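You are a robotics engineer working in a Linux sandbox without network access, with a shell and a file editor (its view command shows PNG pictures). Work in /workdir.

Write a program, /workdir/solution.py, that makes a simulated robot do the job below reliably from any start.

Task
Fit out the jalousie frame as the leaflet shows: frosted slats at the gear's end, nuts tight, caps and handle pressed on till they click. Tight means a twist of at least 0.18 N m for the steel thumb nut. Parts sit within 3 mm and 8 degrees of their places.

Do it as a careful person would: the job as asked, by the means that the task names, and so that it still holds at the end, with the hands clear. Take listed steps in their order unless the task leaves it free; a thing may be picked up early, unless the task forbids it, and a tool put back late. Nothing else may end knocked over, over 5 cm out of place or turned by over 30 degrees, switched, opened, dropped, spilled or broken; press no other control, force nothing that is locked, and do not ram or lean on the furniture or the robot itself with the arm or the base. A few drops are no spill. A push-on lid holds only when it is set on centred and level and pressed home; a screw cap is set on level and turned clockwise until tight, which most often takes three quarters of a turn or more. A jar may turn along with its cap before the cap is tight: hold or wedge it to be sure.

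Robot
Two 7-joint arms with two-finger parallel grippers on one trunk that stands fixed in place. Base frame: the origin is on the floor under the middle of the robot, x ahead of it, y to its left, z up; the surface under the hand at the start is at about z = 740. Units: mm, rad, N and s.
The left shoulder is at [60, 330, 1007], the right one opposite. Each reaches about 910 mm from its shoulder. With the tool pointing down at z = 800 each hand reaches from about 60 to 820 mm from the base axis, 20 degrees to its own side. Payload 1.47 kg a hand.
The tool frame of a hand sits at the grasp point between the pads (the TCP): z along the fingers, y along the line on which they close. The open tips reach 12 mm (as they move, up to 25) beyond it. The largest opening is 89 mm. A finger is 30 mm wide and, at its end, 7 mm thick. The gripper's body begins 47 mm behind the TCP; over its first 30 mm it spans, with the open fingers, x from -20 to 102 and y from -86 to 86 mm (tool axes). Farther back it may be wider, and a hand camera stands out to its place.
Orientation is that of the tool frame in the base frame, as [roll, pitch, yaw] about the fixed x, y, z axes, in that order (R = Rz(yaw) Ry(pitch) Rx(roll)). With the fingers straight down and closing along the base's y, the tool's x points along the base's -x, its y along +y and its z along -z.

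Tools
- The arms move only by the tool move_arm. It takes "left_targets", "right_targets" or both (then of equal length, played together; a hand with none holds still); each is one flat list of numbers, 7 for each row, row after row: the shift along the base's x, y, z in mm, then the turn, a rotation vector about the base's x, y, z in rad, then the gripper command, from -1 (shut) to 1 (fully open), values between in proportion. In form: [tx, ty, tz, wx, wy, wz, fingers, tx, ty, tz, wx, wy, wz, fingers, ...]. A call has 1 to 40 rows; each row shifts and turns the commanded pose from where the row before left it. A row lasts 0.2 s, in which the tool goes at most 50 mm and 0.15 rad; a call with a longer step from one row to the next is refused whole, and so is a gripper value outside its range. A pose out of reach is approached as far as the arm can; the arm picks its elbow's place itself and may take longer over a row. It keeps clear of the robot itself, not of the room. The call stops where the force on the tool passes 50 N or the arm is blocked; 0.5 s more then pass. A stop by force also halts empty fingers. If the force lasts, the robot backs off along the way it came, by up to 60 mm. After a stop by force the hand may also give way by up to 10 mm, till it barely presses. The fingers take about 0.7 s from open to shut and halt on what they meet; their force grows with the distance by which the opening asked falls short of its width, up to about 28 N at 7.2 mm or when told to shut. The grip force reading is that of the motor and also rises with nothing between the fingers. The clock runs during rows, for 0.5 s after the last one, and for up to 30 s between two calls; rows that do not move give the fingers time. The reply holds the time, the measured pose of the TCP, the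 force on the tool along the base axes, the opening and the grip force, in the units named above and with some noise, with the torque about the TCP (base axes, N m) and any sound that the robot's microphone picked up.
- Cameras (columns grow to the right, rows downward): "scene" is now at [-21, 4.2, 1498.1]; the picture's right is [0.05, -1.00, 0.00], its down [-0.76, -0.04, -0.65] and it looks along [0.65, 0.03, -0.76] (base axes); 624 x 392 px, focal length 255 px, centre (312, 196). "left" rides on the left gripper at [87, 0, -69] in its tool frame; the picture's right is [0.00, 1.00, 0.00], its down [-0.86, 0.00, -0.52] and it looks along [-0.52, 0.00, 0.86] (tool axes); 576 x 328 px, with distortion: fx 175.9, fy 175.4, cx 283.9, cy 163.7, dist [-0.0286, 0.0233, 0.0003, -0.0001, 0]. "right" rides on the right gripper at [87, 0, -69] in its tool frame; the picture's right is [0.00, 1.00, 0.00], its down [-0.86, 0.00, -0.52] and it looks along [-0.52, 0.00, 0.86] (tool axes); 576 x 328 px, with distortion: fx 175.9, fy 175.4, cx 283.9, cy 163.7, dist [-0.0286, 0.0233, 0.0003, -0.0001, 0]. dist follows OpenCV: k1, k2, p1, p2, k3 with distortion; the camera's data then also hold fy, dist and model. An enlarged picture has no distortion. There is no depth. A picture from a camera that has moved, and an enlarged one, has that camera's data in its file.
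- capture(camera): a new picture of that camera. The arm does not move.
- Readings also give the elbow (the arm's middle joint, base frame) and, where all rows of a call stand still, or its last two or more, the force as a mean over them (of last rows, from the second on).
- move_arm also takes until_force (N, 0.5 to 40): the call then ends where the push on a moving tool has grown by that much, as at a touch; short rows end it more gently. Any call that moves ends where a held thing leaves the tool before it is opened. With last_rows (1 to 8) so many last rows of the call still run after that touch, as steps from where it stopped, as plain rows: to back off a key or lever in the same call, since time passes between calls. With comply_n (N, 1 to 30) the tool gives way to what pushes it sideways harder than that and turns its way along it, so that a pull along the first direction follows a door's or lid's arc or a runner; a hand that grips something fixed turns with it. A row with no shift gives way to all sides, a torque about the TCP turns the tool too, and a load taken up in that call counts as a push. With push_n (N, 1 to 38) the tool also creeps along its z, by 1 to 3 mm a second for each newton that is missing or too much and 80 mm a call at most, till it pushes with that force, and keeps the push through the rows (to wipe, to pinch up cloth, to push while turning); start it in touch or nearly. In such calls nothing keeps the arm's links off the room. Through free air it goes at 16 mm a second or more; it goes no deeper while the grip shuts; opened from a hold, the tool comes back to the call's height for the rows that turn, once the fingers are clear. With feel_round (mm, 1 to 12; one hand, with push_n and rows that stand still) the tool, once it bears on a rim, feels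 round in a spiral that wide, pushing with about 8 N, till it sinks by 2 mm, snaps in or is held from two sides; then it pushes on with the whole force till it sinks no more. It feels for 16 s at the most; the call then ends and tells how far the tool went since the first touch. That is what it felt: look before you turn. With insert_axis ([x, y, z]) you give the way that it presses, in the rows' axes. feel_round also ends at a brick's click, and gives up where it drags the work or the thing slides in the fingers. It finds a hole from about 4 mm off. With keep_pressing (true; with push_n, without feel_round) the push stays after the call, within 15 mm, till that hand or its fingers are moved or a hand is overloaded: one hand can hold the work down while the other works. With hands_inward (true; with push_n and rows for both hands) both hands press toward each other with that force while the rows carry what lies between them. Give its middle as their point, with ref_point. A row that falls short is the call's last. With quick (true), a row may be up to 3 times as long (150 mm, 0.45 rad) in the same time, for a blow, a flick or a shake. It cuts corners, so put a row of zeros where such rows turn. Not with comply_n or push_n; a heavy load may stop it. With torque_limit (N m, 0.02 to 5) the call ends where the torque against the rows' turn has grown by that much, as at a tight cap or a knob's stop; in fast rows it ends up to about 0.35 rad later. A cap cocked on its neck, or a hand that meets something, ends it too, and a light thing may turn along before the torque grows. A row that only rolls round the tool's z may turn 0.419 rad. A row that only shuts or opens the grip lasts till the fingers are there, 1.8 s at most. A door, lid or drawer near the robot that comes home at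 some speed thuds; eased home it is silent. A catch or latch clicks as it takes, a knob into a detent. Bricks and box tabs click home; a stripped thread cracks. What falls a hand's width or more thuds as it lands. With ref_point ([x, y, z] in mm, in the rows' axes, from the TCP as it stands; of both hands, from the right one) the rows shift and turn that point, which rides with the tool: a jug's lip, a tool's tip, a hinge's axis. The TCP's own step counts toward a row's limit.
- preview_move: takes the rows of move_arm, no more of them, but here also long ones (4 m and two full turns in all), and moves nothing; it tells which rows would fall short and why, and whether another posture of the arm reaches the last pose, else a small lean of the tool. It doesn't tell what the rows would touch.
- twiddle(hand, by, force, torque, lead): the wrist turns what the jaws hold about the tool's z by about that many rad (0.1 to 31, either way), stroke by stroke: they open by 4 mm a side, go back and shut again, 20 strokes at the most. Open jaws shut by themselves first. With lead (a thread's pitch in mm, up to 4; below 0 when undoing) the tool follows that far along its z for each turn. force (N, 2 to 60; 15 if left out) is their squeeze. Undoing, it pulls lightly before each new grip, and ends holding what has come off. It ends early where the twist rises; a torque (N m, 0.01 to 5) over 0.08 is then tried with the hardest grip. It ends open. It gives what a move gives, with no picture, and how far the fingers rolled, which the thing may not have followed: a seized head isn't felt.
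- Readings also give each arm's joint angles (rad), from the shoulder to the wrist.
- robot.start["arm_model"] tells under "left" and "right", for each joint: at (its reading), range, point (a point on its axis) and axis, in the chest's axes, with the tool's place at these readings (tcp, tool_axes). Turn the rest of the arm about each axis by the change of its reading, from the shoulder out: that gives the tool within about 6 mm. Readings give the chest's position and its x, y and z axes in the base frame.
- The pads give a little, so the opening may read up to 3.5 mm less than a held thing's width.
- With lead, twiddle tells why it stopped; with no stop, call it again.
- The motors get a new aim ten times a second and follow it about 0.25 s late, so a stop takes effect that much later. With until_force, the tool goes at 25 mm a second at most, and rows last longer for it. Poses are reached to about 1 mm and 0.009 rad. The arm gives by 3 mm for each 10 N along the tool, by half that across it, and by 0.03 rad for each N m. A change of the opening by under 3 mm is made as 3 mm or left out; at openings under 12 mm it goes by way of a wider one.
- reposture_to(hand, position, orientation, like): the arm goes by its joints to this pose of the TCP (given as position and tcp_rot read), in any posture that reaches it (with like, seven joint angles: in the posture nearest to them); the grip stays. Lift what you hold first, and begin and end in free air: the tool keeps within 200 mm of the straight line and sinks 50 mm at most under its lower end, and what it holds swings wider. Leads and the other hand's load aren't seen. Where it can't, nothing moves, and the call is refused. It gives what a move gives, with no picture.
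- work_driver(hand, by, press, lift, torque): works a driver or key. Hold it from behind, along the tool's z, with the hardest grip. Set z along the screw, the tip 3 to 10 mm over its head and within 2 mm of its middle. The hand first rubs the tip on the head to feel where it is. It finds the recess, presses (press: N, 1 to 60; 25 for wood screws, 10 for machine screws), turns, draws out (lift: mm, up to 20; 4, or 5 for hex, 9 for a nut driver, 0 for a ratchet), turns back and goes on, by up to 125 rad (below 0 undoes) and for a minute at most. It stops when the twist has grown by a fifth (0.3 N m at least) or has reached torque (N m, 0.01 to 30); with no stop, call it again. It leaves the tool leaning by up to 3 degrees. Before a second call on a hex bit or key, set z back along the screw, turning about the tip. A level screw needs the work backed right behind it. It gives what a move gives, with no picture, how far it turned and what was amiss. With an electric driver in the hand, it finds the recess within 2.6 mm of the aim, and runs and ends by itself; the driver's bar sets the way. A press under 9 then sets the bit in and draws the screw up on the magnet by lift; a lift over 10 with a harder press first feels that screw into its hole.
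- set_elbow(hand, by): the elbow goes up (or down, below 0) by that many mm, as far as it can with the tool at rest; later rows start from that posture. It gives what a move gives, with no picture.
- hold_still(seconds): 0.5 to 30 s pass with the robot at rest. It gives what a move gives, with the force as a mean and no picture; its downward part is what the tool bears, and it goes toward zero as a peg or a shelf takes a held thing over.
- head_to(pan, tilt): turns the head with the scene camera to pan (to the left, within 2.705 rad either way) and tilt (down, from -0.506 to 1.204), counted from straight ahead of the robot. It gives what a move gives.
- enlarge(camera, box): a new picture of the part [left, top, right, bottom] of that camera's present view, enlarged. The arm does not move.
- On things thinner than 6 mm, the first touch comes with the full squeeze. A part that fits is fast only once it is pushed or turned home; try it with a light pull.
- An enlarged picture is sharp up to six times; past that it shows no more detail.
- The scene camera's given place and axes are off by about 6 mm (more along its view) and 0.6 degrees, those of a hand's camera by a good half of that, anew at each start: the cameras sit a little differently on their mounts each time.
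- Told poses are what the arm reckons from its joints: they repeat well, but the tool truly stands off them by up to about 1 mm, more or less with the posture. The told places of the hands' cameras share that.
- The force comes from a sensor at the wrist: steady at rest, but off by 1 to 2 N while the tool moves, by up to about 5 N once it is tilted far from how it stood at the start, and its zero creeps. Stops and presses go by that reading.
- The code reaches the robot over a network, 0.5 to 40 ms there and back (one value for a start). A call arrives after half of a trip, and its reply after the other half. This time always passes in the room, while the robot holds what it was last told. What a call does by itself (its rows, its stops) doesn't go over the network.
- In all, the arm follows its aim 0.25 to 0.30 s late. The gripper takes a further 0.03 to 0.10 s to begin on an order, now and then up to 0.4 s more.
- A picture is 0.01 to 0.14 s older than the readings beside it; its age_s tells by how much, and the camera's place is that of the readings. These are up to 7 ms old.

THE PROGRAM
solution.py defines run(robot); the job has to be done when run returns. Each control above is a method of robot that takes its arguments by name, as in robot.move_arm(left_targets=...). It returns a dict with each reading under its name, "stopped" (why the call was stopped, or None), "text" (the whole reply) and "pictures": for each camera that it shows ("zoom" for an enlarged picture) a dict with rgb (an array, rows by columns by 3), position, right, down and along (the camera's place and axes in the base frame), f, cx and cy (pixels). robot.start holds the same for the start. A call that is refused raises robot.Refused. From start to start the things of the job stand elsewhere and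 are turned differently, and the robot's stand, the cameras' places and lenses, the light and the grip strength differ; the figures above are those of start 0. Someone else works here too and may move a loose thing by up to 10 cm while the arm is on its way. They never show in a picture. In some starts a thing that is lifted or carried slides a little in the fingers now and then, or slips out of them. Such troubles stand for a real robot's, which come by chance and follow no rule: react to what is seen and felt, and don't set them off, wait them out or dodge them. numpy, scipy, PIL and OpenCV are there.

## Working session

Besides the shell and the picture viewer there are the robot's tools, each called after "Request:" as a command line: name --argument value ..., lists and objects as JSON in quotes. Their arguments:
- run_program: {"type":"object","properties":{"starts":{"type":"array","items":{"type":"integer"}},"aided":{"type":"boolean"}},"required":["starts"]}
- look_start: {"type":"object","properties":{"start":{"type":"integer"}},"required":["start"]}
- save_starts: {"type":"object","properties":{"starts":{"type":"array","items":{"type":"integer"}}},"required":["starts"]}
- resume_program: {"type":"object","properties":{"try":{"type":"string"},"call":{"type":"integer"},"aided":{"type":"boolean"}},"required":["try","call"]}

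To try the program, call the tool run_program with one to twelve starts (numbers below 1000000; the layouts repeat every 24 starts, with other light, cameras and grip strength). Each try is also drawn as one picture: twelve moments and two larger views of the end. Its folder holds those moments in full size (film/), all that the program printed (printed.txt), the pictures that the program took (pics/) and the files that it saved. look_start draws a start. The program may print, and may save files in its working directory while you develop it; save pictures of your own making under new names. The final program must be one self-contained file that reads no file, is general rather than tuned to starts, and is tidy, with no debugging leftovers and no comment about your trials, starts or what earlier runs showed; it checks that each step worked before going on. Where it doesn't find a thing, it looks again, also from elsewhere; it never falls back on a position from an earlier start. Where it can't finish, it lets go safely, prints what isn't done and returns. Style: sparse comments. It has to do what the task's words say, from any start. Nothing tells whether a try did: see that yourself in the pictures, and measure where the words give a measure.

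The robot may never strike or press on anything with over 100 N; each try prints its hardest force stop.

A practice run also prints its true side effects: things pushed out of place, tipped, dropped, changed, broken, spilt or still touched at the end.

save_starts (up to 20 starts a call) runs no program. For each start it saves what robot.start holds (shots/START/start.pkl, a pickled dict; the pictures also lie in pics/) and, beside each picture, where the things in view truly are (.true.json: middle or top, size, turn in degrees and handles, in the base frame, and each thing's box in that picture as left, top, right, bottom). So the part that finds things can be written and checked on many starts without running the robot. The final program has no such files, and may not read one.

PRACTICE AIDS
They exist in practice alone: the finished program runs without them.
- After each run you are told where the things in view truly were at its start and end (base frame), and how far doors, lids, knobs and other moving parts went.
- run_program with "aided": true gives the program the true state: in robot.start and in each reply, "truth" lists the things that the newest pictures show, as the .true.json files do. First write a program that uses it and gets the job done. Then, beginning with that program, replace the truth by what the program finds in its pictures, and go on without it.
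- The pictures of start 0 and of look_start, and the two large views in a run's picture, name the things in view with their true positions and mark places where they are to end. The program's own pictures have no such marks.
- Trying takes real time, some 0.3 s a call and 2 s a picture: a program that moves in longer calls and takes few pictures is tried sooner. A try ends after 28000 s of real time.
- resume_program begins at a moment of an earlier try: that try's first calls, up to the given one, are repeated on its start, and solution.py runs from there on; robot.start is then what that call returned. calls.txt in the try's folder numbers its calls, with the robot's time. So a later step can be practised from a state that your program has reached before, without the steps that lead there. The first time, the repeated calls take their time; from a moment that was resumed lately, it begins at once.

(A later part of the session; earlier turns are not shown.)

```bash
cd /workdir; ls; ls src dev runs; cat src/p1_geom.py
```

```text
dev
pics
runs
shots
solution.py
src
start0
dev:
dimfit.py
fit_big.py
fit_frame.py
fit_parts.py
frame_par.pkl
h_collect.py
kin.py
lib0.py
mont.py
t_frame0.py
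tri.py
vis.py

runs:
002_start1
003_start0
004_start0
005_start0
006_start0
007_start0
008_start0
009_start1

src:
p1_geom.py
p2_vision.py
p3_arm.py
"""Fits out the jalousie frame in the leaflet's order.

Things are found by matching edge models to pictures. Grasps are chosen by
reach and clearance, and every joint is checked by depth, force or sound.
"""
import itertools

import cv2
import numpy as np
from scipy.spatial.transform import Rotation

DEG = np.pi / 180
EX, EY, EZ = np.eye(3)
TABLE = 740.0


class Trouble(Exception):
    """A step did not work."""


# Geometry. Poses are 4 x 4 matrices.

def norm(v):
    return np.linalg.norm(v, axis=-1)


def unit(v):
    return v / np.maximum(norm(v), 1e-12)[..., None]


def turn(w):
    a = np.sqrt(w[0] ** 2 + w[1] ** 2 + w[2] ** 2)
    if a < 1e-12:
        return np.eye(3)
    x, y, z = w[0] / a, w[1] / a, w[2] / a
    K = np.array([[0, -z, y], [z, 0, -x], [-y, x, 0]])
    return np.eye(3) + np.sin(a) * K + (1 - np.cos(a)) * K @ K


def rotvec(R):
    return Rotation.from_matrix(R).as_rotvec()


def angle(a, b):
    return np.arccos(np.clip(unit(a) @ unit(b), -1, 1))


def swing(a, b):
    """The shortest rotation that takes direction a to b."""
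    return turn(unit(np.cross(a, b)) * angle(a, b))


def pose(t=(0, 0, 0), R=np.eye(3)):
    X = np.eye(4)
    X[:3, :3], X[:3, 3] = R, t
    return X


def inverse(X):
    return pose(-X[:3, 3] @ X[:3, :3], X[:3, :3].T)


def moved(X, shift):
    return pose(X[:3, 3] + shift, X[:3, :3])


def into(X, P):
    return (P - X[:3, 3]) @ X[:3, :3]


def out_of(X, P):
    return P @ X[:3, :3].T + X[:3, 3]


def pointing(yaw, lean=0.0):
    """Fingers down, the camera's side toward yaw, the fingertips leaning that way."""
    return turn(yaw * EZ) @ turn(-lean * EY) @ np.diag([1.0, -1, -1])


class Shape:
    """Boxes and upright rods: their edges for matching, their bulk for hiding and clearance."""

    def __init__(self, step):
        self.step = step
        self.P, self.T = np.zeros((0, 3)), np.zeros((0, 3))
        self.boxes, self.rods, self.pillows = [], [], []
        self.skin = None

    def add(self, P, T):
        self.P, self.T = np.vstack([self.P, P]), np.vstack([self.T, np.broadcast_to(T, P.shape)])

    def spread(self, a, b):
        n = int(norm(b - a) / self.step + 0.7)
        return a + np.outer((np.arange(n) + 0.5) / max(n, 1), b - a)

    def line(self, a, b):
        a, b = np.array(a, float), np.array(b, float)
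        self.add(self.spread(a, b), unit(b - a))

    def ring(self, x, y, z, r):
        a = np.linspace(0, 2 * np.pi, max(12, int(2 * np.pi * r / self.step)), endpoint=False)
        c, s = np.cos(a), np.sin(a)
        self.add(np.c_[x + r * c, y + r * s, z + 0 * a], np.c_[-s, c, 0 * a])

    def box(self, a, b, edges='all'):
        lo, hi = np.minimum(a, b).astype(float), np.maximum(a, b).astype(float)
        self.boxes.append((lo, hi))
        for k, u, v in itertools.product(range(3), (lo, hi), (lo, hi)):
            a = lo.copy()
            a[k - 1], a[k - 2] = u[k - 1], v[k - 2]
            b = np.where(np.arange(3) == k, hi, a)
            if {'all': True, 'upper': b[2] == hi[2], 'top': a[2] == hi[2], 'none': False}[edges]:
                self.line(a, b)

    def rod(self, x, y, z0, z1, r, rims=(0, 1)):
        self.rods.append((x, y, z0, z1, r))
        for k in rims:
            self.ring(x, y, (z0, z1)[k], r)

    def pillow(self, lo, hi, r):
        lo, hi = np.array(lo, float), np.array(hi, float)
        self.pillows.append((lo + r, hi - r, r))
        self.boxes.append((lo + 0.3 * r, hi - 0.3 * r))

    def outline(self, eye):
        """Points and tangents of the edges seen from eye."""
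        P, T = [self.P], [self.T]
        for x, y, z0, z1, r in self.rods:
            e = eye[:2] - (x, y)
            c = r / max(norm(e), r)
            e = unit(e)
            for side in (-1, 1):
                q = (x, y) + r * (c * e + side * np.sqrt(1 - c * c) * np.array([-e[1], e[0]]))
                P.append(self.spread(np.r_[q, z0], np.r_[q, z1]))
                T.append(np.broadcast_to(EZ, P[-1].shape))
        for (lo, hi, r), axis, side in itertools.product(self.pillows, np.eye(3), (-1, 1)):
            n = side * unit(np.cross(axis, eye - (lo + hi) / 2))
            corner = np.where(n > 0, hi, lo)
            P.append(self.spread(np.where(axis, lo, corner), np.where(axis, hi, corner)) + r * n)
            T.append(np.broadcast_to(axis, P[-1].shape))
        P, T = np.vstack(P), np.vstack(T)
        seen = ~self.hides(P, eye)
        return P[seen], T[seen]

    def hides(self, P, eye, skin=0.12):
        d = eye - P
        d = np.where(np.abs(d) < 1e-9, 1e-9, d)
        hidden = np.zeros(len(P), bool)
        for lo, hi in self.boxes:
            a, b = (lo + skin - P) / d, (hi - skin - P) / d
            hidden |= np.maximum(np.minimum(a, b).max(1), 0) < np.minimum(np.maximum(a, b).min(1), 1)
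        A = d[:, 0] ** 2 + d[:, 1] ** 2
        for x, y, z0, z1, r in self.rods:
            u, v = P[:, 0] - x, P[:, 1] - y
            B = u * d[:, 0] + v * d[:, 1]
            w = np.sqrt(np.maximum(B * B - A * (u * u + v * v - (r - skin) ** 2), 0))
            a, b = (z0 + skin - P[:, 2]) / d[:, 2], (z1 - skin - P[:, 2]) / d[:, 2]
            enter = np.maximum(np.maximum((-B - w) / A, np.minimum(a, b)), 0)
            hidden |= enter < np.minimum(np.minimum((w - B) / A, np.maximum(a, b)), 1)
        return hidden

    def distance(self, P):
        d = np.full(len(P), 1e4)
        for lo, hi in self.boxes:
            q = np.maximum(lo - P, P - hi)
            d = np.minimum(d, norm(np.maximum(q, 0)) + np.minimum(q.max(1), 0))
        for x, y, z0, z1, r in self.rods:
            q = np.c_[np.hypot(P[:, 0] - x, P[:, 1] - y) - r, np.maximum(z0 - P[:, 2], P[:, 2] - z1)]
            d = np.minimum(d, norm(np.maximum(q, 0)) + np.minimum(q.max(1), 0))
        return d

    def cloud(self):
        """Points on the surface."""
        if self.skin is None:
            ticks = lambda a, b: np.linspace(a, b, int((b - a) / max(4, (b - a) / 32)) + 2)
            points = []
            for lo, hi in self.boxes:
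                G = np.stack(np.meshgrid(*map(ticks, lo, hi)), -1).reshape(-1, 3)
                points.append(G[((G == lo) | (G == hi)).any(1)])
            for x, y, z0, z1, r in self.rods:
                a, z = np.meshgrid(np.linspace(0, 2 * np.pi, 8 + 4 * int(r / 3), endpoint=False), ticks(z0, z1))
                points.append(np.c_[x + r * np.cos(a.ravel()), y + r * np.sin(a.ravel()), z.ravel()])
            self.skin = np.vstack(points)
        return self.skin


# Models. Fixtures have their origin on the table, parts in their middle.

ROWS = (-90, -30, 30, 90)
PIN_Y, JAMB_TOP, PLATE_TOP = 145, 40, 20
GEAR, STUD_X = np.array([-85.0, -200, 0]), 40


def frame_shape(step, pins):
    s = Shape(step)
    s.box([-139.8, -159.7, 0], [-30.2, -225, PLATE_TOP], 'upper')
    for side in (-1, 1):
        s.box([-139.8, side * 125, 0], [139.8, side * 159.7, JAMB_TOP], 'upper')
        s.box([side * 122.2, -125, 0], [side * 139.8, 125, 29.2], 'top')
        for end in (-1, 1):
            s.box([end * 139.8, side * 55.4, 0], [end * 157.7, side * 104.6, 17], 'top')
        for x in ROWS:
            s.box([x - 7, side * 104, 0], [x + 7, side * 125, 72], 'none')
    if pins:
        s.step = 1.0
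        s.ring(*GEAR[:2], PLATE_TOP, 4.5)
        tips = [(x, y, JAMB_TOP, 61.7 if abs(x) > 60 else 53) for x in ROWS for y in (-PIN_Y, PIN_Y)]
        for x, y, foot, top in tips + [(GEAR[0] + d, GEAR[1], PLATE_TOP, 40) for d in (-STUD_X, STUD_X)]:
            s.rod(x, y, foot, top - 1, 2.8, rims=())
            s.ring(x, y, top, 1.8)
    return s


def board_shape(step):
    s = Shape(step)
    s.box([-134.8, -99.8, 0], [134.8, 99.8, 8.7], 'top')
    for x in (-60, 60):
        s.box([x - 3.6, 12, 9], [x + 3.6, 90, 16], 'none')
    s.rod(105, -75, 9, 22, 9.9)
    for x, y in ((-35, -75), (-35, -25), (39, -75)):
        s.rod(x, y, 9, 21, 2.5, rims=())
    return s


def rack_shape(step):
    s = Shape(step)
    s.box([-100, -100, 0], [100, 100, 12], 'top')
    for x, u, v in itertools.product((-75, -25, 25, 75), (-1, 1), (-1, 1)):
        s.box([x + 3.7 * u, 72.4 * v, 12], [x + 16 * u, 97 * v, 42], 'top')
    return s


def leaflet_shape(step):
    s = Shape(step)
    s.box([0, -210, 0], [3, 210, 300], 'none')
    for a, b in (((-210, 0), (-210, 300)), ((210, 0), (210, 300)), ((-210, 0), (210, 0)), ((-210, 300), (210, 300))):
        s.line((0, *a), (0, *b))
    return s


def part_shape(kind, step):
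    s = Shape(step)
    if kind == 'slat':
        s.box([-2.5, -119.8, -37.5], [2.5, 119.8, 37.5])
    elif kind == 'bar':
        s.box([-106, -9, -4.5], [106, 9, 4.5])
        for x in ROWS:
            s.ring(x, 0, 4.5, 3.2)
    elif kind == 'cap':
        s.rod(0, 0, -9, 7, 7.5)
        s.rod(0, 0, 7, 9, 5.5, rims=(1,))
        s.ring(0, 0, -9, 3.8)
    elif kind == 'spindle':
        s.rod(0, 0, -27, -15, 4)
        s.rod(0, 0, -15, 6, 8.9)
        s.rod(0, 0, 6, 27, 4)
    elif kind == 'housing':
        s.rod(0, 0, -13.5, 13.5, 17)
        s.ring(0, 0, 13.5, 5.3)
        s.box([-34, -10, -13.5], [34, 10, -8.3], 'none')
        for side in (-1, 1):
            s.rod(side * STUD_X, 0, -13.5, -8.3, 10.5)
            s.ring(side * STUD_X, 0, -8.3, 4.4)
            for z in (-13.5, -8.3):
                s.line([-34, side * 10, z], [34, side * 10, z])
    elif kind == 'nut':
        s.rod(0, 0, -16, 5, 7.5)
        s.rod(0, 0, 5, 16, 12.6)
        for z in (-16, 16):
            s.ring(0, 0, z, 4)
    elif kind == 'handle':
        s.rod(0, 0, -16, 6.8, 8)
        s.ring(0, 0, -16, 4.9)
        s.pillow([-24, -4.6, 2.2], [24, 4.6, 16], 3)
    return s


def tip_reach(width):
    """How far the fingertips stand beyond the TCP at this opening."""
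    return np.sqrt(55 ** 2 - (width / 2 - 9) ** 2) - 29.9


def hand_shape(width):
    s, h, tip = Shape(10), width / 2, tip_reach(width)
    for side in (-1, 1):
        s.box([-15.5, side * h, tip - 40], [15.5, side * (h + 7), tip], 'none')
        s.box([-8.5, side * h, tip - 40], [8.5, side * (h + 13.5), tip - 9], 'none')
        s.box([-14, side * h, tip - 56], [14, side * (h + 22), tip - 39], 'none')
        s.box([-14, side * h, tip - 90], [14, side * min(h + 50, 86), tip - 54], 'none')
    s.box([-27, -52, -80], [30, 52, -47], 'none')
    s.box([-57, -17, -122], [-30, 17, -79], 'none')
    s.box([-39, -52, -200], [39, 52, -80], 'none')
    s.box([30, -16, -128], [112, 16, -76], 'none')
    s.box([80, -16, -80], [103, 16, -65], 'none')
    return s


KINDS = ('slat', 'bar', 'cap', 'spindle', 'housing', 'nut', 'handle')
FINE = {kind: part_shape(kind, 2.0 if kind in ('slat', 'bar') else 0.8) for kind in KINDS}
FRAME, BARE_FRAME = frame_shape(3, True), frame_shape(4, False)
BOARD, RACK, LEAFLET = board_shape(3), rack_shape(3), leaflet_shape(5)
```

```bash
cd /workdir; cat src/p2_vision.py; cat src/p3_arm.py; cat dev/h_collect.py
```

```text
# Vision

class Photo:
    """An enlarged picture. lens is its camera's mounting error, blockers are (shape, pose) in the way."""

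    def __init__(self, picture, lens, blockers=()):
        self.rgb, self.f, self.lens, self.blockers = picture['rgb'], picture['f'], lens, list(blockers)
        self.centre = np.array([picture['cx'], picture['cy']]) - 0.5
        self.size = np.array(self.rgb.shape[1::-1])
        axes = Rotation.from_matrix(np.c_[picture['right'], picture['down'], picture['along']])
        self.told = pose(picture['position'], axes.as_matrix())
        image = cv2.GaussianBlur(tone(self.rgb), (0, 0), 1.0)
        self.slopes = np.dstack([cv2.Sobel(image, -1, 1, 0, scale=1 / 8), cv2.Sobel(image, -1, 0, 1, scale=1 / 8)])
        self.grain = max(0.25, float(np.percentile(np.sqrt((self.slopes[::3, ::3] ** 2).mean(2)), 35)))

    @property
    def camera(self):
        return self.told @ pose(self.lens[:3], turn(self.lens[3:]))

    def project(self, P):
        q = into(self.camera, P)
        return self.centre + self.f * q[..., :2] / np.maximum(q[..., 2:], 1)

    def shows(self, P, blockers=()):
        uv = self.project(P)
        seen = ((uv > 4) & (uv < self.size - 5)).all(1)
        for shape, X in self.blockers + list(blockers):
            seen[seen] = ~shape.hides(into(X, P[seen]), into(X, self.camera[:3, 3]), skin=-0.5)
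        return seen

    def colours(self, P):
        uv = np.round(self.project(P[self.shows(P)])).astype(int)
        return self.rgb[uv[:, 1], uv[:, 0]].astype(float)

    def edges(self, uv, n, reach):
        """Offset and strength of the likeliest edge along each normal."""
        steps = np.arange(-int(reach) - 2, int(reach) + 3)
        t = np.c_[n[:, 1], -n[:, 0]]
        slopes = 0
        for along in (-2, 0, 2):
            at = ((uv + along * t)[:, None] + steps[:, None] * n[:, None]).astype(np.float32)
            slopes = slopes + cv2.remap(self.slopes, at, None, cv2.INTER_LINEAR) / 3
        square = lambda d: ((slopes[..., :3] * d[:, None, :1] + slopes[..., 3:] * d[:, None, 1:]) ** 2).mean(2)
        g = np.sqrt(square(n))
        mid, floor = g[:, 1:-1], 1.5 * self.grain
        upright = (g * g / (g * g + square(t) + 1e-6))[:, 1:-1]
        strength = (mid >= g[:, :-2]) & (mid > g[:, 2:]) & (mid > floor)
        strength = strength * mid / (mid + 2 * floor) * upright ** 3
        j = (strength * np.exp(-(steps[1:-1] / reach) ** 2)).argmax(1)
        i = np.arange(len(j))
        a, b, c = g[i, j], g[i, j + 1], g[i, j + 2]
        return steps[j + 1] + np.clip(0.5 * (a - c) / np.minimum(a - 2 * b + c, -1e-6), -0.5, 0.5), strength[i, j]

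    def match(self, shape, X, reach, blockers=()):
        """For the model's visible edge points: place, pixels per mm of shift, offset, strength, pixel size."""
        C = self.camera
        P, T = shape.outline(into(X, C[:3, 3]))
        P, T = out_of(X, P), T @ X[:3, :3].T
        seen = self.shows(P, blockers) & (norm(np.cross(T, unit(P - C[:3, 3]))) > 0.3)
        P, T = P[seen], T[seen]
        if len(P) < 8:
            return None
        uv, q = self.project(P), into(C, P)
        t = unit(self.project(P + 0.01 * T) - uv)
        n = np.c_[-t[:, 1], t[:, 0]]
        pull = np.c_[n, -(n * q[:, :2]).sum(1) / q[:, 2]] * self.f / q[:, 2:] @ C[:3, :3].T
        pixel = np.median(q[:, 2]) / self.f
        return (P, pull, *self.edges(uv, n, max(reach / pixel, 2)), pixel)


def tone(rgb):
    return np.sqrt(rgb.astype(np.float32) + 8) * 24


def agreement(shape, X, photos, blockers=()):
    """How much of the model's outline lies on edges of the pictures, from 0 to 1."""
    total, count = 0.0, 10
    for photo in photos:
        found = photo.match(shape, X, 0.6, blockers)
        if found:
            _, _, offset, strength, pixel = found
            total += (strength * np.exp(-0.5 * (offset / max(1.0, 0.45 / pixel)) ** 2)).sum()
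            count += len(offset)
    return total / count


def refine(shape, X, photos, shift, twist, reaches, blockers=(), lens=None):
    """Fits a pose to the pictures' edges, and with lens the camera's mounting too.

    shift and twist say how far X may be off along and about the base's axes, reaches how far to look.
    """
    X0, size = X, 12 + 3 * len(photos)
    spread = np.r_[np.ones(3) * shift, np.ones(3) * twist, [3.5] * 3, [0.007] * 3, [0.3] * (size - 12)]
    for reach in reaches:
        drift = np.zeros(size)
        drift[:6] = np.r_[X[:3, 3] - X0[:3, 3], rotvec(X[:3, :3] @ X0[:3, :3].T)]
        if lens is not None:
            drift[6:12] = lens
        H, g = np.diag(spread ** -2.0), -drift / spread ** 2
        for i, photo in enumerate(photos):
            found = photo.match(shape, X, reach, blockers)
            if not found:
                continue
            P, pull, offset, strength, pixel = found
            J, C = np.zeros((len(P), size)), photo.camera
            J[:, :6] = np.c_[pull, np.cross(P - X[:3, 3], pull)]
            if lens is not None:
                J[:, 6:12] = -np.c_[pull @ C[:3, :3], np.cross(P - C[:3, 3], pull) @ C[:3, :3]]
            if len(photos) > 1:
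                J[:, 12 + 3 * i:15 + 3 * i] = -pull
            weight = 0.15 * strength / (1 + (offset / max(0.4 * reach / pixel, 0.8)) ** 2)
            H += J.T @ (J * weight[:, None])
            g += J.T @ (weight * offset)
        step = np.linalg.solve(H, g)
        X = pose(X[:3, 3] + step[:3], turn(step[3:6]) @ X[:3, :3])
        if lens is not None:
            lens += step[6:12]
    return X


class Sheet:
    """The edge directions of some pictures from one viewpoint, laid out on a level plane."""

    def __init__(self, photos, middle, half, cell, margin):
        self.eye, self.middle, self.cell = photos[0].camera[:3, 3], np.array(middle, float), cell
        self.margin = int(margin / cell)
        nx, ny = (np.ones(2) * half / cell).astype(int) + self.margin
        self.corner = self.middle[:2] - cell * np.array([nx - self.margin, ny - self.margin])
        P = self.middle + cell * np.stack(np.mgrid[-nx:nx + 1, -ny:ny + 1, 0:1], -1)[:, :, 0]
        self.field = np.zeros(P.shape[:2] + (2,), np.float32)
        for photo in photos:
            seen = photo.shows(P.reshape(-1, 3)).reshape(P.shape[:2])
            if not seen.any():
                continue
            pixels = photo.f * cell / norm(self.eye - self.middle)
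            image = cv2.GaussianBlur(tone(photo.rgb), (0, 0), max(0.4 * pixels, 0.3))
            image = cv2.remap(image, photo.project(P).astype(np.float32), None, cv2.INTER_LINEAR,
                              borderMode=cv2.BORDER_REPLICATE)
            image = cv2.GaussianBlur(image, (0, 0), 0.6) - cv2.GaussianBlur(image, (0, 0), 3)
            a, b = cv2.Sobel(image, -1, 0, 1, scale=1 / 8), cv2.Sobel(image, -1, 1, 0, scale=1 / 8)
            m = (a * a + b * b).mean(2)
            ridge = m > 0.6 * cv2.dilate(m, np.ones((3, 3)))
            knee = 1.0 + 8 * np.percentile(m[seen], 35)
            self.field[seen] = (np.dstack([(a * a - b * b).mean(2), (2 * a * b).mean(2)])
                                * (ridge / (m + knee))[..., None])[seen]
        self.field = cv2.GaussianBlur(self.field, (0, 0), 1.0) * 1.5

    def scores(self, shapes, R, z):
        """The match of the shapes, turned by R and with their origin at height z, at every place."""
        X, m = pose(np.r_[self.middle[:2], z], R), self.margin
        flat = lambda P: (self.eye + (P - self.eye) * (self.middle[2] - self.eye[2]) / (P[:, 2:] - self.eye[2]))[:, :2]
        stencil, length = np.zeros((2 * m + 1, 2 * m + 1, 2), np.float32), 0
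        for shape, offset in shapes:
            Y = X @ offset
            P, T = shape.outline(into(Y, self.eye))
            q = flat(out_of(Y, P))
            d = (flat(out_of(Y, P + 0.01 * T)) - q) * 100
            ij = np.clip(np.round((q - self.middle[:2]) / self.cell).astype(int) + m, 0, 2 * m)
            votes = np.c_[d[:, 1] ** 2 - d[:, 0] ** 2, -2 * d[:, 0] * d[:, 1]] / (norm(d)[:, None] + 1e-6)
            np.add.at(stencil, (ij[:, 0], ij[:, 1]), votes)
            length += norm(d).sum()
        return cv2.matchTemplate(self.field, stencil / length, cv2.TM_CCORR)

    def search(self, shapes, attitudes, peaks=1, apart=15):
        """(score, pose) for the best places of each attitude (R, z), best first."""
        found = []
        for R, z in attitudes:
            scores = self.scores(shapes, R, z)
            for _ in range(peaks):
                i, j = np.unravel_index(scores.argmax(), scores.shape)
                found.append((float(scores[i, j]), pose(np.r_[self.corner + self.cell * np.array([i, j]), z], R)))
                cv2.circle(scores, (int(j), int(i)), int(apart / self.cell), -1.0, -1)
        return sorted(found, key=lambda f: -f[0])


# Arms

LENS_AT, LENS_ALONG = np.array([87.0, 0, -69]), np.array([-0.516, 0, 0.857])
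FULL_REACH = 649.0


class Arm:
    def __init__(self, link, side):
        self.link, self.side, self.sign = link, side, 1 if side == 'left' else -1
        start = link.robot.start
        model, chest = start['arm_model'][side], pose(start['chest position'], np.array(start['chest axes']).T)
        self.rest, self.limits = np.array(model['at']), np.array(model['range'])
        self.pivots = out_of(chest, np.array(model['point']))
        self.axes = unit(np.array(model['axis']) @ chest[:3, :3].T)
        self.tool = chest @ pose(model['tcp'], Rotation.from_matrix(np.array(model['tool_axes']).T).as_matrix())
        self.shoulder = self.pivots[0]
        picture = start['pictures'][side]
        self.optics = picture['f'], np.array([picture['cx'], picture['cy']]), np.array(picture['rgb'].shape[1::-1])
        self.mount = inverse(self.X) @ pose(picture['position'], np.c_[picture['right'], picture['down'], picture['along']])
        self.lens = np.zeros(6)
        self.aim, self.order = self.X, 1.0

    def read(self, name):
        return np.array(self.link.readings[f'{self.side}_{name}'], float)

    @property
    def X(self):
        return pose(self.read('position'), Rotation.from_euler('xyz', self.read('tcp_rot')).as_matrix())

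    @property
    def width(self):
        return float(self.read('gripper_width'))

    def forward(self, q):
        """The tool's pose and the joints' pivots and axes."""
        R, t, pivots, axes = np.eye(3), np.zeros(3), [], []
        for pivot, axis, change in zip(self.pivots, self.axes, q - self.rest):
            pivots.append(R @ pivot + t)
            axes.append(R @ axis)
            Q = turn(axis * change)
            t, R = t + R @ (pivot - Q @ pivot), R @ Q
        return pose(t, R) @ self.tool, np.array(pivots), np.array(axes)

    def stretch(self, X):
        """The distance from shoulder to wrist that this tool pose needs."""
        w = X[:3, 3] - 247 * X[:3, 2] - self.shoulder
        along = w @ X[:3, 2]
        return np.hypot(np.sqrt(w @ w - along ** 2) - 76, along)

    def solve(self, X, q=None):
        """Joint angles for a tool pose, elbow up, or None."""
        if self.stretch(X) > FULL_REACH - 1:
            return None
        if q is None:
            w = X[:3, 3] - 247 * X[:3, 2] - self.shoulder
            q = np.array([np.arctan2(w[1], w[0]) * np.sign(self.axes[0][2]), 0.3, 0, 1.4, 0, 1.3, 0])
            Y, _, axes = self.forward(q)
            x = swing(X[:3, 2], Y[:3, 2]) @ X[:3, 0]
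            q[6] = np.arctan2(np.cross(Y[:3, 0], x) @ axes[6], Y[:3, 0] @ x)
        q = np.array(q)
        for _ in range(50):
            Y, pivots, axes = self.forward(q)
            error = np.r_[(X[:3, 3] - Y[:3, 3]) / 300, rotvec(X[:3, :3] @ Y[:3, :3].T)]
            J = np.c_[np.cross(axes, Y[:3, 3] - pivots) / 300, axes].T
            pseudo = J.T @ np.linalg.inv(J @ J.T + 2e-5 * np.eye(6))
            ease = -q * [0, 0, 0.3, 0, 0.1, 0, 0]
            step = pseudo @ error + ease - pseudo @ (J @ ease)
            q += step * min(1, 0.4 / np.abs(step).max())
            if np.abs(error).max() < 3e-4 and np.abs(step).max() < 0.01:
                break
        q[6] = (q[6] + np.pi) % (2 * np.pi) - np.pi
        return q if np.abs(error).max() < 2e-3 and self.slack(q) > 0.03 and q[3] > 0.4 else None

    def slack(self, q):
        return min((q - self.limits[:, 0]).min(), (self.limits[:, 1] - q).min())

    def rows(self, rows, **options):
        """Plays rows of (shift, turn) and returns why they were stopped, if they were."""
        for first in range(0, len(rows), 40):
            part = rows[first:first + 40]
            flat = [float(x) for row in part for x in (*row, self.order)]
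            stopped = self.link.call('move_arm', **{self.side + '_targets': flat}, **options)['stopped']
            for row in part:
                self.aim = pose(self.aim[:3, 3] + row[:3], turn(row[3:]) @ self.aim[:3, :3])
            miss = self.X[:3, 3] - self.aim[:3, 3]
            if stopped or set(options) - {'until_force'} or norm(miss) > 8:
                self.aim = self.X
            elif norm(miss) < 1.5:
                self.aim = moved(self.aim, 0.25 * miss)
            if stopped:
                return stopped

    def line(self, X, step=30.0, wait=0, **options):
        shift, twist = X[:3, 3] - self.aim[:3, 3], rotvec(X[:3, :3] @ self.aim[:3, :3].T)
        count = int(max(norm(shift) / step, norm(twist) / 0.12)) + 1
        return self.rows([np.r_[shift, twist] / count] * count + [np.zeros(6)] * wait, **options)

    def shift(self, by, step=30.0, **options):
        return self.line(moved(self.aim, by), step, **options)

    def open_to(self, width):
        self.order = float(np.clip(width / 44.5 - 1, -1, 1))
        self.rows([np.zeros(6)] * 3)

    def jump(self, X, q):
        angles = Rotation.from_matrix(X[:3, :3]).as_euler('xyz')
        reply = self.link.call('reposture_to', hand=self.side, position=X[:3, 3].tolist(),
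                               orientation=angles.tolist(), like=q.tolist())
        self.aim = self.X if reply['stopped'] else X
        return reply['stopped']

    def photo(self, target, zoom):
        """An enlarged picture about a point."""
        self.link.settle()
        f, centre, size = self.optics
        q = into(self.X @ self.mount, target)
        half = size / zoom / 2
        middle = np.clip(centre + f * q[:2] / max(q[2], 1), half, size - half)
        picture = self.link.enlarge(self.side, np.r_[middle - half, middle + half])
        return Photo(picture, self.lens, [(hand_outline(self.width), self.X)])


def hand_outline(width):
    """The part of the hand that its own camera sees."""
    s = hand_shape(width)
    s.boxes = s.boxes[:9]
    return s


class Link:
    """The robot, its newest readings and what it has heard."""

    def __init__(self, robot):
        self.robot, self.readings, self.heard, self.still = robot, dict(robot.start), [], False

    def call(self, name, **arguments):
        try:
            reply = getattr(self.robot, name)(**arguments)
        except self.robot.Refused as refusal:
            raise Trouble(f'{name} was refused: {refusal}')
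        self.readings.update(reply)
        self.heard += [line for line in reply['text'].splitlines() if line.startswith('sound')]
        self.still = name == 'hold_still'
        return reply

    def settle(self):
        if not self.still:
            self.call('hold_still', seconds=0.5)

    def enlarge(self, camera, box):
        return self.robot.enlarge(camera=camera, box=[int(round(x)) for x in box])['pictures']['zoom']

import pickle
def run(robot):
    link=Link(robot); A={s:Arm(link,s) for s in('left','right')}; data=[]; truth={}
    raw=robot.enlarge
    def enl(camera,box):
        r=raw(camera=camera,box=box); p=r['pictures']['zoom']
        for t in r.get('truth',[]): truth[(t['name'],tuple(t['centre']))]=t
        a=A.get(camera); data.append(dict(pic=p,cam=camera,tag=tag,X=a.X if a else None,width=a.width if a else None))
        return p
    link.enlarge=lambda camera,box: enl(camera,[int(round(x)) for x in box])
    def go(a,X):
        q=a.solve(X)
        if q is None: print('no ik',X[:3,3]); return False
        try: a.jump(X,q)
        except Trouble as e: print(e,X[:3,3]); return False
        return True
    def view(P,dist,yaw,lean):
        R=pointing(yaw*DEG,lean*DEG); return pose(P-R@(LENS_AT+dist*LENS_ALONG),R)
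    park={s:pose([300,a.sign*560,1080],pointing(a.sign*0.7)) for s,a in A.items()}
    for s,a in A.items(): go(a,park[s])
    sc=robot.start['pictures']['scene']; C=pose(sc['position'],np.c_[sc['right'],sc['down'],sc['along']])
    def scene(P,zoom):
        q=into(C,np.array(P,float)); half=np.array([624,392])/zoom/2; m=np.clip([312,196]+sc['f']*q[:2]/q[2],half,[624,392]-half)
        return Photo(link.enlarge('scene',np.r_[m-half,m+half]),np.zeros(6))
    tag='scene'; k=255/sc['f']
    ph=scene([720,70,800],2.6*k)
    _,F=Sheet([ph],[670,60,775],160,3,300).search([(BARE_FRAME,np.eye(4))],[(turn(a*DEG*EZ),TABLE) for a in np.arange(-6,7,1.5)])[0]
    tag='scene_rack'; scene([660,420,780],3.5*k)
    tag='scene_tile'
    for x,y in((480,-140),(480,-450),(780,-140),(780,-470)): scene([x,y,750],min(6,5.5*k))
    c=F[:3,3]+[0,0,35]
    for s,a in A.items():
        tag='calib'
        for P,dist,yaw,lean in ((c+[-20,0,0],290,0,31),(c+[-40,0,0],290,a.sign*150,0),(c+[-40,40*a.sign,0],270,-a.sign*90,10),(c+[-30,0,0],290,a.sign*50,5)):
            if go(a,view(P,dist,yaw,lean)): a.photo(P,1.5)
        T=list(truth.values())
        if s=='left':
            tag='rack'; P=np.mean([t['centre'] for t in T if 'glass' in t['name']],0)
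            go(a,view(P-[30,0,0],330,0,31)); a.photo(P,1.8); a.shift([-130,0,0]); a.photo(P,1.8)
        else:
            tag='tile'
            for x in(500,760):
                go(a,view(np.array([x,-290,750.]),400,0,31))
                for dx,y in((-40,-130),(-40,-450),(110,-130),(110,-450)): a.photo(np.array([x+dx,y,750.]),3)
            for i,t in enumerate(list(truth.values())):
                if not any(w in t['name'] for w in('cap','nut','handle','spindle','housing','bar')): continue
                P=np.array(t['centre']); tag=('close',t['name'],tuple(P)); d=P-a.shoulder; yaw=np.arctan2(d[1],d[0]); u=unit(d*[1,1,0]); v=np.cross(EZ,u)
                back=max(0,norm(d[:2])-780)+15; z={'link bar':2.2,'gear housing':4}.get(t['name'],5.5)
                sd=-1 if P[1]>-330 else 1
                if go(a,view(P-u*back,230,yaw/DEG,31)):
                    a.photo(P,z); a.shift(sd*110*v-30*u); a.photo(P,z)
        go(a,park[s])
    for d in data:
        d['pic']=dict(d['pic']); d['pic']['rgb']=cv2.imencode('.png',d['pic']['rgb'])[1]
    pickle.dump(dict(data=data,truth=list(truth.values()),F=F),open('data.pkl','wb'))
```

```bash
cd /workdir/src; sed -i 's|stencil / length, cv2.TM_CCORR|stencil / float(length), cv2.TM_CCORR|' p2_vision.py; cat p1_geom.py p2_vision.py p3_arm.py ../dev/h_collect.py > ../solution.py; cat ../dev/vis.py | head -150; cat ../dev/mont.py
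```

```text
import numpy as np, cv2
from scipy.spatial.transform import Rotation as Rot
from kin import rodrigues, rotvec
EX,EY,EZ=np.eye(3)
def unit(v): return v/np.linalg.norm(v,axis=-1,keepdims=True)
def across(a):
    u=unit(np.cross(a,EX if abs(a[0])<0.9 else EY)); return u,np.cross(a,u)
class Shape:
    def __init__(s,step=1.5):
        s.step=step; s.P=np.zeros((0,3)); s.T=np.zeros((0,3)); s.boxes=[]; s.rods=[]; s.pillows=[]
    def add(s,P,T): s.P=np.vstack([s.P,P]); s.T=np.vstack([s.T,np.broadcast_to(T,P.shape)])
    def spread(s,a,b):
        n=int(np.linalg.norm(b-a)/s.step+0.737)
        return a+np.outer((np.arange(n)+0.5)/max(n,1),b-a)
    def line(s,a,b):
        a,b=np.array(a,float),np.array(b,float); s.add(s.spread(a,b),unit(b-a))
    def ring(s,c,r,axis=EZ):
        n=max(12,int(2*np.pi*r/s.step+0.737)); t=np.arange(n)*2*np.pi/n; u,v=across(axis)
        s.add(np.array(c)+r*(np.outer(np.cos(t),u)+np.outer(np.sin(t),v)),np.outer(-np.sin(t),u)+np.outer(np.cos(t),v))
    def box(s,lo,hi,edges='all'):
        lo,hi=np.minimum(lo,hi).astype(float),np.maximum(lo,hi).astype(float)
        s.boxes.append((lo,hi))
        if edges=='none': return
        for k in range(3):
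            for i in (lo,hi):
                for j in (lo,hi):
                    a=lo.copy(); a[(k+1)%3]=i[(k+1)%3]; a[(k+2)%3]=j[(k+2)%3]; b=a.copy(); b[k]=hi[k]
                    if edges=='all' or b[2]==hi[2] and (edges=='upper' or a[2]==hi[2]): s.line(a,b)
    def rod(s,x,y,z0,z1,r,rims=(0,1)):
        s.rods.append((x,y,z0,z1,r))
        for k in rims: s.ring([x,y,(z0,z1)[k]],r)
    def pillow(s,lo,hi,r):
        lo,hi=np.array(lo,float),np.array(hi,float); s.pillows.append((lo+r,hi-r,r)); s.boxes.append((lo+0.3*r,hi-0.3*r))
    def hidden(s,P,eye,skin=0.12):
        d=eye-P; d=np.where(np.abs(d)<1e-9,1e-9,d); out=np.zeros(len(P),bool)
        for lo,hi in s.boxes:
            a,b=(lo+skin-P)/d,(hi-skin-P)/d
            out|=np.maximum(np.minimum(a,b).max(1),0)<np.minimum(np.maximum(a,b).min(1),1)
        A=d[:,0]**2+d[:,1]**2
        for x,y,z0,z1,r in s.rods:
            px,py=P[:,0]-x,P[:,1]-y; B=px*d[:,0]+py*d[:,1]
            w=np.sqrt(np.maximum(B*B-A*(px*px+py*py-(r-skin)**2),0))
            a,b=(z0+skin-P[:,2])/d[:,2],(z1-skin-P[:,2])/d[:,2]
            out|=np.maximum(np.maximum((-B-w)/A,np.minimum(a,b)),0)<np.minimum(np.minimum((w-B)/A,np.maximum(a,b)),1)
        return out
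    def outline(s,eye):
        P,T=[s.P],[s.T]
        for x,y,z0,z1,r in s.rods:
            e=eye[:2]-(x,y); L=max(np.hypot(*e),1e-6); e=e/L; c=min(r/L,1); n=np.array([-e[1],e[0]])*np.sqrt(1-c*c)
            for sg in (-1,1):
                q=(x,y)+r*(c*e+sg*n); P.append(s.spread(np.r_[q,z0],np.r_[q,z1])); T.append(np.broadcast_to(EZ,P[-1].shape))
        for lo,hi,r in s.pillows:
            for k in range(3):
                n=unit(np.cross(np.eye(3)[k],eye-(lo+hi)/2))
                for m in (n,-n):
                    a=np.where(m>0,hi,lo); b=a.copy(); a[k],b[k]=lo[k],hi[k]
                    P.append(s.spread(a,b)+r*m); T.append(np.broadcast_to(np.eye(3)[k],P[-1].shape))
        return np.vstack(P),np.vstack(T)
class Photo:
    def __init__(s,pic,blur=1.0):
        s.rgb=pic['rgb']; s.f=pic['f']; s.c=np.array([pic['cx'],pic['cy']],float)-0.5; s.size=np.array(s.rgb.shape[1::-1])
        s.R0=Rot.from_matrix(np.c_[pic['right'],pic['down'],pic['along']]).as_matrix(); s.p0=np.array(pic['position'],float)
        s.correct(np.zeros(6))
        im=cv2.GaussianBlur(np.sqrt(s.rgb.astype(np.float32)+8)*24,(0,0),blur)
        s.gx=cv2.Sobel(im,-1,1,0,scale=1/8); s.gy=cv2.Sobel(im,-1,0,1,scale=1/8)
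    def correct(s,d):
        s.p=s.p0+s.R0@d[:3]; s.R=s.R0@rodrigues(d[3:6])
    def project(s,P):
        q=(P-s.p)@s.R; return s.c+s.f*q[...,:2]/np.maximum(q[...,2:],1)
    def inside(s,uv,m=3): return ((uv>m)&(uv<s.size-1-m)).all(-1)
    def normals(s,P,T):
        uv=s.project(P); t=s.project(P+0.01*T)-uv; L=np.linalg.norm(t,axis=1); t=t/np.maximum(L,1e-9)[:,None]
        return uv,np.c_[-t[:,1],t[:,0]],L*100
    def seek(s,uv,n,reach,floor=1.2):
        k=np.arange(-int(reach)-1,int(reach)+2); g=0; t=np.c_[n[:,1],-n[:,0]]
        for o in (-2,0,2):
            m=((uv+o*t)[:,None]+k[None,:,None]*n[:,None]).astype(np.float32)
            g=g+cv2.remap(s.gx,m,None,cv2.INTER_LINEAR)*n[:,None,:1]+cv2.remap(s.gy,m,None,cv2.INTER_LINEAR)*n[:,None,1:]
        g=np.sqrt((g*g).mean(2))/3
        mid=g[:,1:-1]; peak=(mid>=g[:,:-2])&(mid>g[:,2:])&(mid>floor)
        worth=peak*mid/(mid+3*floor)*np.exp(-0.5*(k[1:-1]/(0.7*reach))**2)
        j=worth.argmax(1); i=np.arange(len(j)); a,b,c=g[i,j],g[i,j+1],g[i,j+2]
        return k[j+1]+np.clip(0.5*(a-c)/np.minimum(a-2*b+c,-1e-6),-.5,.5),np.where(worth[i,j]>0,b/(b+3*floor),0)
def draw(ph,uv,off=None,n=None,w=None,scale=2):
    im=cv2.resize(np.ascontiguousarray(ph.rgb),None,fx=scale,fy=scale,interpolation=cv2.INTER_CUBIC)
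    for i,(u,v) in enumerate(uv):
        col=(0,255,0) if w is None or w[i]>0.2 else (255,0,0)
        cv2.circle(im,(int(((u+.5)*scale-.5)*8),int(((v+.5)*scale-.5)*8)),6,col,-1,cv2.LINE_AA,3)
    return im
def grid(ims,cols,out):
    from PIL import Image
    h=max(i.shape[0] for i in ims); w=max(i.shape[1] for i in ims); rows=(len(ims)+cols-1)//cols
    M=np.zeros((h*rows,w*cols,3),np.uint8)
    for k,i in enumerate(ims): M[k//cols*h:k//cols*h+i.shape[0],k%cols*w:k%cols*w+i.shape[1]]=i
    Image.fromarray(M).save(out)
def Rz(a): return rodrigues([0,0,a])
def flatten(ph,z,lo,hi,res):
    X,Y=np.meshgrid(np.arange(lo[0],hi[0],res),np.arange(lo[1],hi[1],res),indexing='ij')
    uv=ph.project(np.dstack([X,Y,np.full_like(X,z)]))
    px=ph.f*res/np.linalg.norm(ph.p-np.r_[(np.array(lo)+hi)/2,z])
    im=cv2.GaussianBlur(ph.rgb.astype(np.float32),(0,0),max(0.4*px,0.3))
    return cv2.remap(im,uv.astype(np.float32),None,cv2.INTER_LINEAR,borderMode=cv2.BORDER_REPLICATE),ph.inside(uv,2)
def directions(im,valid,knee=2.0,spread=1.0):
    im=np.sqrt(im+8)*24; im=cv2.GaussianBlur(im,(0,0),0.6)-cv2.GaussianBlur(im,(0,0),3)
    a,b=cv2.Sobel(im,-1,0,1,scale=1/8),cv2.Sobel(im,-1,1,0,scale=1/8)
    m=(a*a+b*b).mean(2); F=np.dstack([(a*a-b*b).mean(2),(2*a*b).mean(2)])
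    F*=(valid*(m>0.6*cv2.dilate(m,np.ones((3,3))))/(m+knee*knee))[...,None]
    return cv2.GaussianBlur(F.astype(np.float32),(0,0),spread)*spread*1.5
def stencil(ph,shape,R,t,z,res,half):
    eye=(ph.p-t)@R; P,T=shape.outline(eye); k=~shape.hidden(P,eye); P,T=P[k]@R.T+t,T[k]@R.T
    flat=lambda P:(ph.p+(P-ph.p)*((z-ph.p[2])/(P[:,2]-ph.p[2]))[:,None])[:,:2]
    q=flat(P); d=(flat(P+0.01*T)-q)*100; L=np.linalg.norm(d,axis=1)+1e-6
    ij=np.clip(np.round((q-t[:2])/res).astype(int)+half,0,2*half)
    S=np.zeros((2*half+1,2*half+1,2),np.float32)
    np.add.at(S,(ij[:,0],ij[:,1]),np.c_[d[:,1]**2-d[:,0]**2,-2*d[:,0]*d[:,1]]/L[:,None]/L.sum())
    return S
def frame_shape(step=3):
    s=Shape(step)
    for sy in(-1,1):
        s.box([-139.8,sy*125,0],[139.8,sy*159.7,40],'upper'); s.box([sy*122.2,-125,0],[sy*139.8,125,29.2],'top')
        for sx in(-1,1): s.box([sx*139.8,sy*55.4,0],[sx*157.7,sy*104.6,17],'top')
        for x in(-90,-30,30,90): s.box([x-7,sy*104,0],[x+7,sy*125,72],'none')
    s.box([-139.8,-159.7,0],[-30.2,-225,20],'upper')
    return s
import sys, glob
from PIL import Image, ImageDraw
def mont(files,out,cols=3,rot=0,scale=1.0,label=True):
    ims=[Image.open(f).convert('RGB') for f in files]
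    if rot: ims=[i.rotate(rot,expand=True) for i in ims]
    if scale!=1: ims=[i.resize((int(i.width*scale),int(i.height*scale)),Image.LANCZOS) for i in ims]
    w=max(i.width for i in ims); h=max(i.height for i in ims)
    rows=(len(ims)+cols-1)//cols
    M=Image.new('RGB',(w*cols,h*rows))
    for k,i in enumerate(ims):
        if label: ImageDraw.Draw(i).text((3,3),files[k].split('/')[-1],fill=(255,255,0))
        M.paste(i,((k%cols)*w,(k//cols)*h))
    M.save(out)
if __name__=='__main__':
    import argparse
    a=argparse.ArgumentParser(); a.add_argument('files',nargs='+'); a.add_argument('-o',default='/workdir/pics/m.png'); a.add_argument('-c',type=int,default=3); a.add_argument('-r',type=int,default=0); a.add_argument('-s',type=float,default=1)
    a=a.parse_args(); mont(a.files,a.o,a.c,a.r,a.s)
```

Request:
run_program --starts '[1]' --aided true

```text
start 1: the program ran to its end; ended at 107 s after 109 calls; force stops 0; side effects: none; picture: runs/010_start1/film.png
truly, at the start (base frame, mm): frosted glass slat middle [584.0, 323.0, 789.0], turned -87.0 degrees; frosted glass slat middle [684.0, 328.0, 789.0], turned -87.0 degrees; green glass slat middle [534.0, 321.0, 789.0], turned -87.0 degrees; green glass slat middle [634.0, 326.0, 789.0], turned -87.0 degrees; link bar middle [735.0, -267.0, 760.0], turned -90.0 degrees; link bar middle [735.0, -319.0, 760.0], turned -90.0 degrees; worm spindle middle [575.0, -490.0, 768.0], turned 41.0 degrees; gear housing middle [458.0, -485.0, 753.0], turned -148.0 degrees; keeper cap middle [657.0, -370.0, 758.0], turned -90.0 degrees; keeper cap middle [561.0, -372.0, 749.0], turned 104.0 degrees; keeper cap middle [754.0, -507.0, 749.0], turned 90.0 degrees; keeper cap middle [541.0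, -431.0, 749.0], turned -36.0 degrees; steel thumb nut middle [700.0, -370.0, 765.0], turned -90.0 degrees; steel thumb nut middle [693.0, -517.0, 751.0], turned -172.0 degrees; tee handle middle [799.0, -391.0, 759.0], turned -103.0 degrees; slat holder middle [609.0, 325.0, 761.0], turned -87.0 degrees
truly, at the end (base frame, mm): frosted glass slat middle [584.0, 323.0, 789.0], turned -87.0 degrees; frosted glass slat middle [684.0, 328.0, 789.0], turned -87.0 degrees; green glass slat middle [534.0, 321.0, 789.0], turned -87.0 degrees; green glass slat middle [634.0, 326.0, 789.0], turned -87.0 degrees; link bar middle [735.0, -267.0, 760.0], turned -90.0 degrees; link bar middle [735.0, -319.0, 760.0], turned -90.0 degrees; worm spindle middle [575.0, -490.0, 768.0], turned 41.0 degrees; gear housing middle [458.0, -485.0, 753.0], turned -148.0 degrees; keeper cap middle [657.0, -370.0, 758.0], turned -90.0 degrees; keeper cap middle [561.0, -372.0, 749.0], turned 104.0 degrees; keeper cap middle [754.0, -507.0, 749.0], turned 90.0 degrees; keeper cap middle [541.0, -431.0, 749.0], turned -36.0 degrees; steel thumb nut middle [700.0, -370.0, 765.0], turned -90.0 degrees; steel thumb nut middle [693.0, -517.0, 751.0], turned -172.0 degrees; tee handle middle [799.0, -391.0, 759.0], turned -103.0 degrees
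no ik [593.75216871  61.32       954.53      ]
no ik [593.75216871  -1.32       954.53      ]
no ik [688.05325533  -5.81607501 959.30626987]
```

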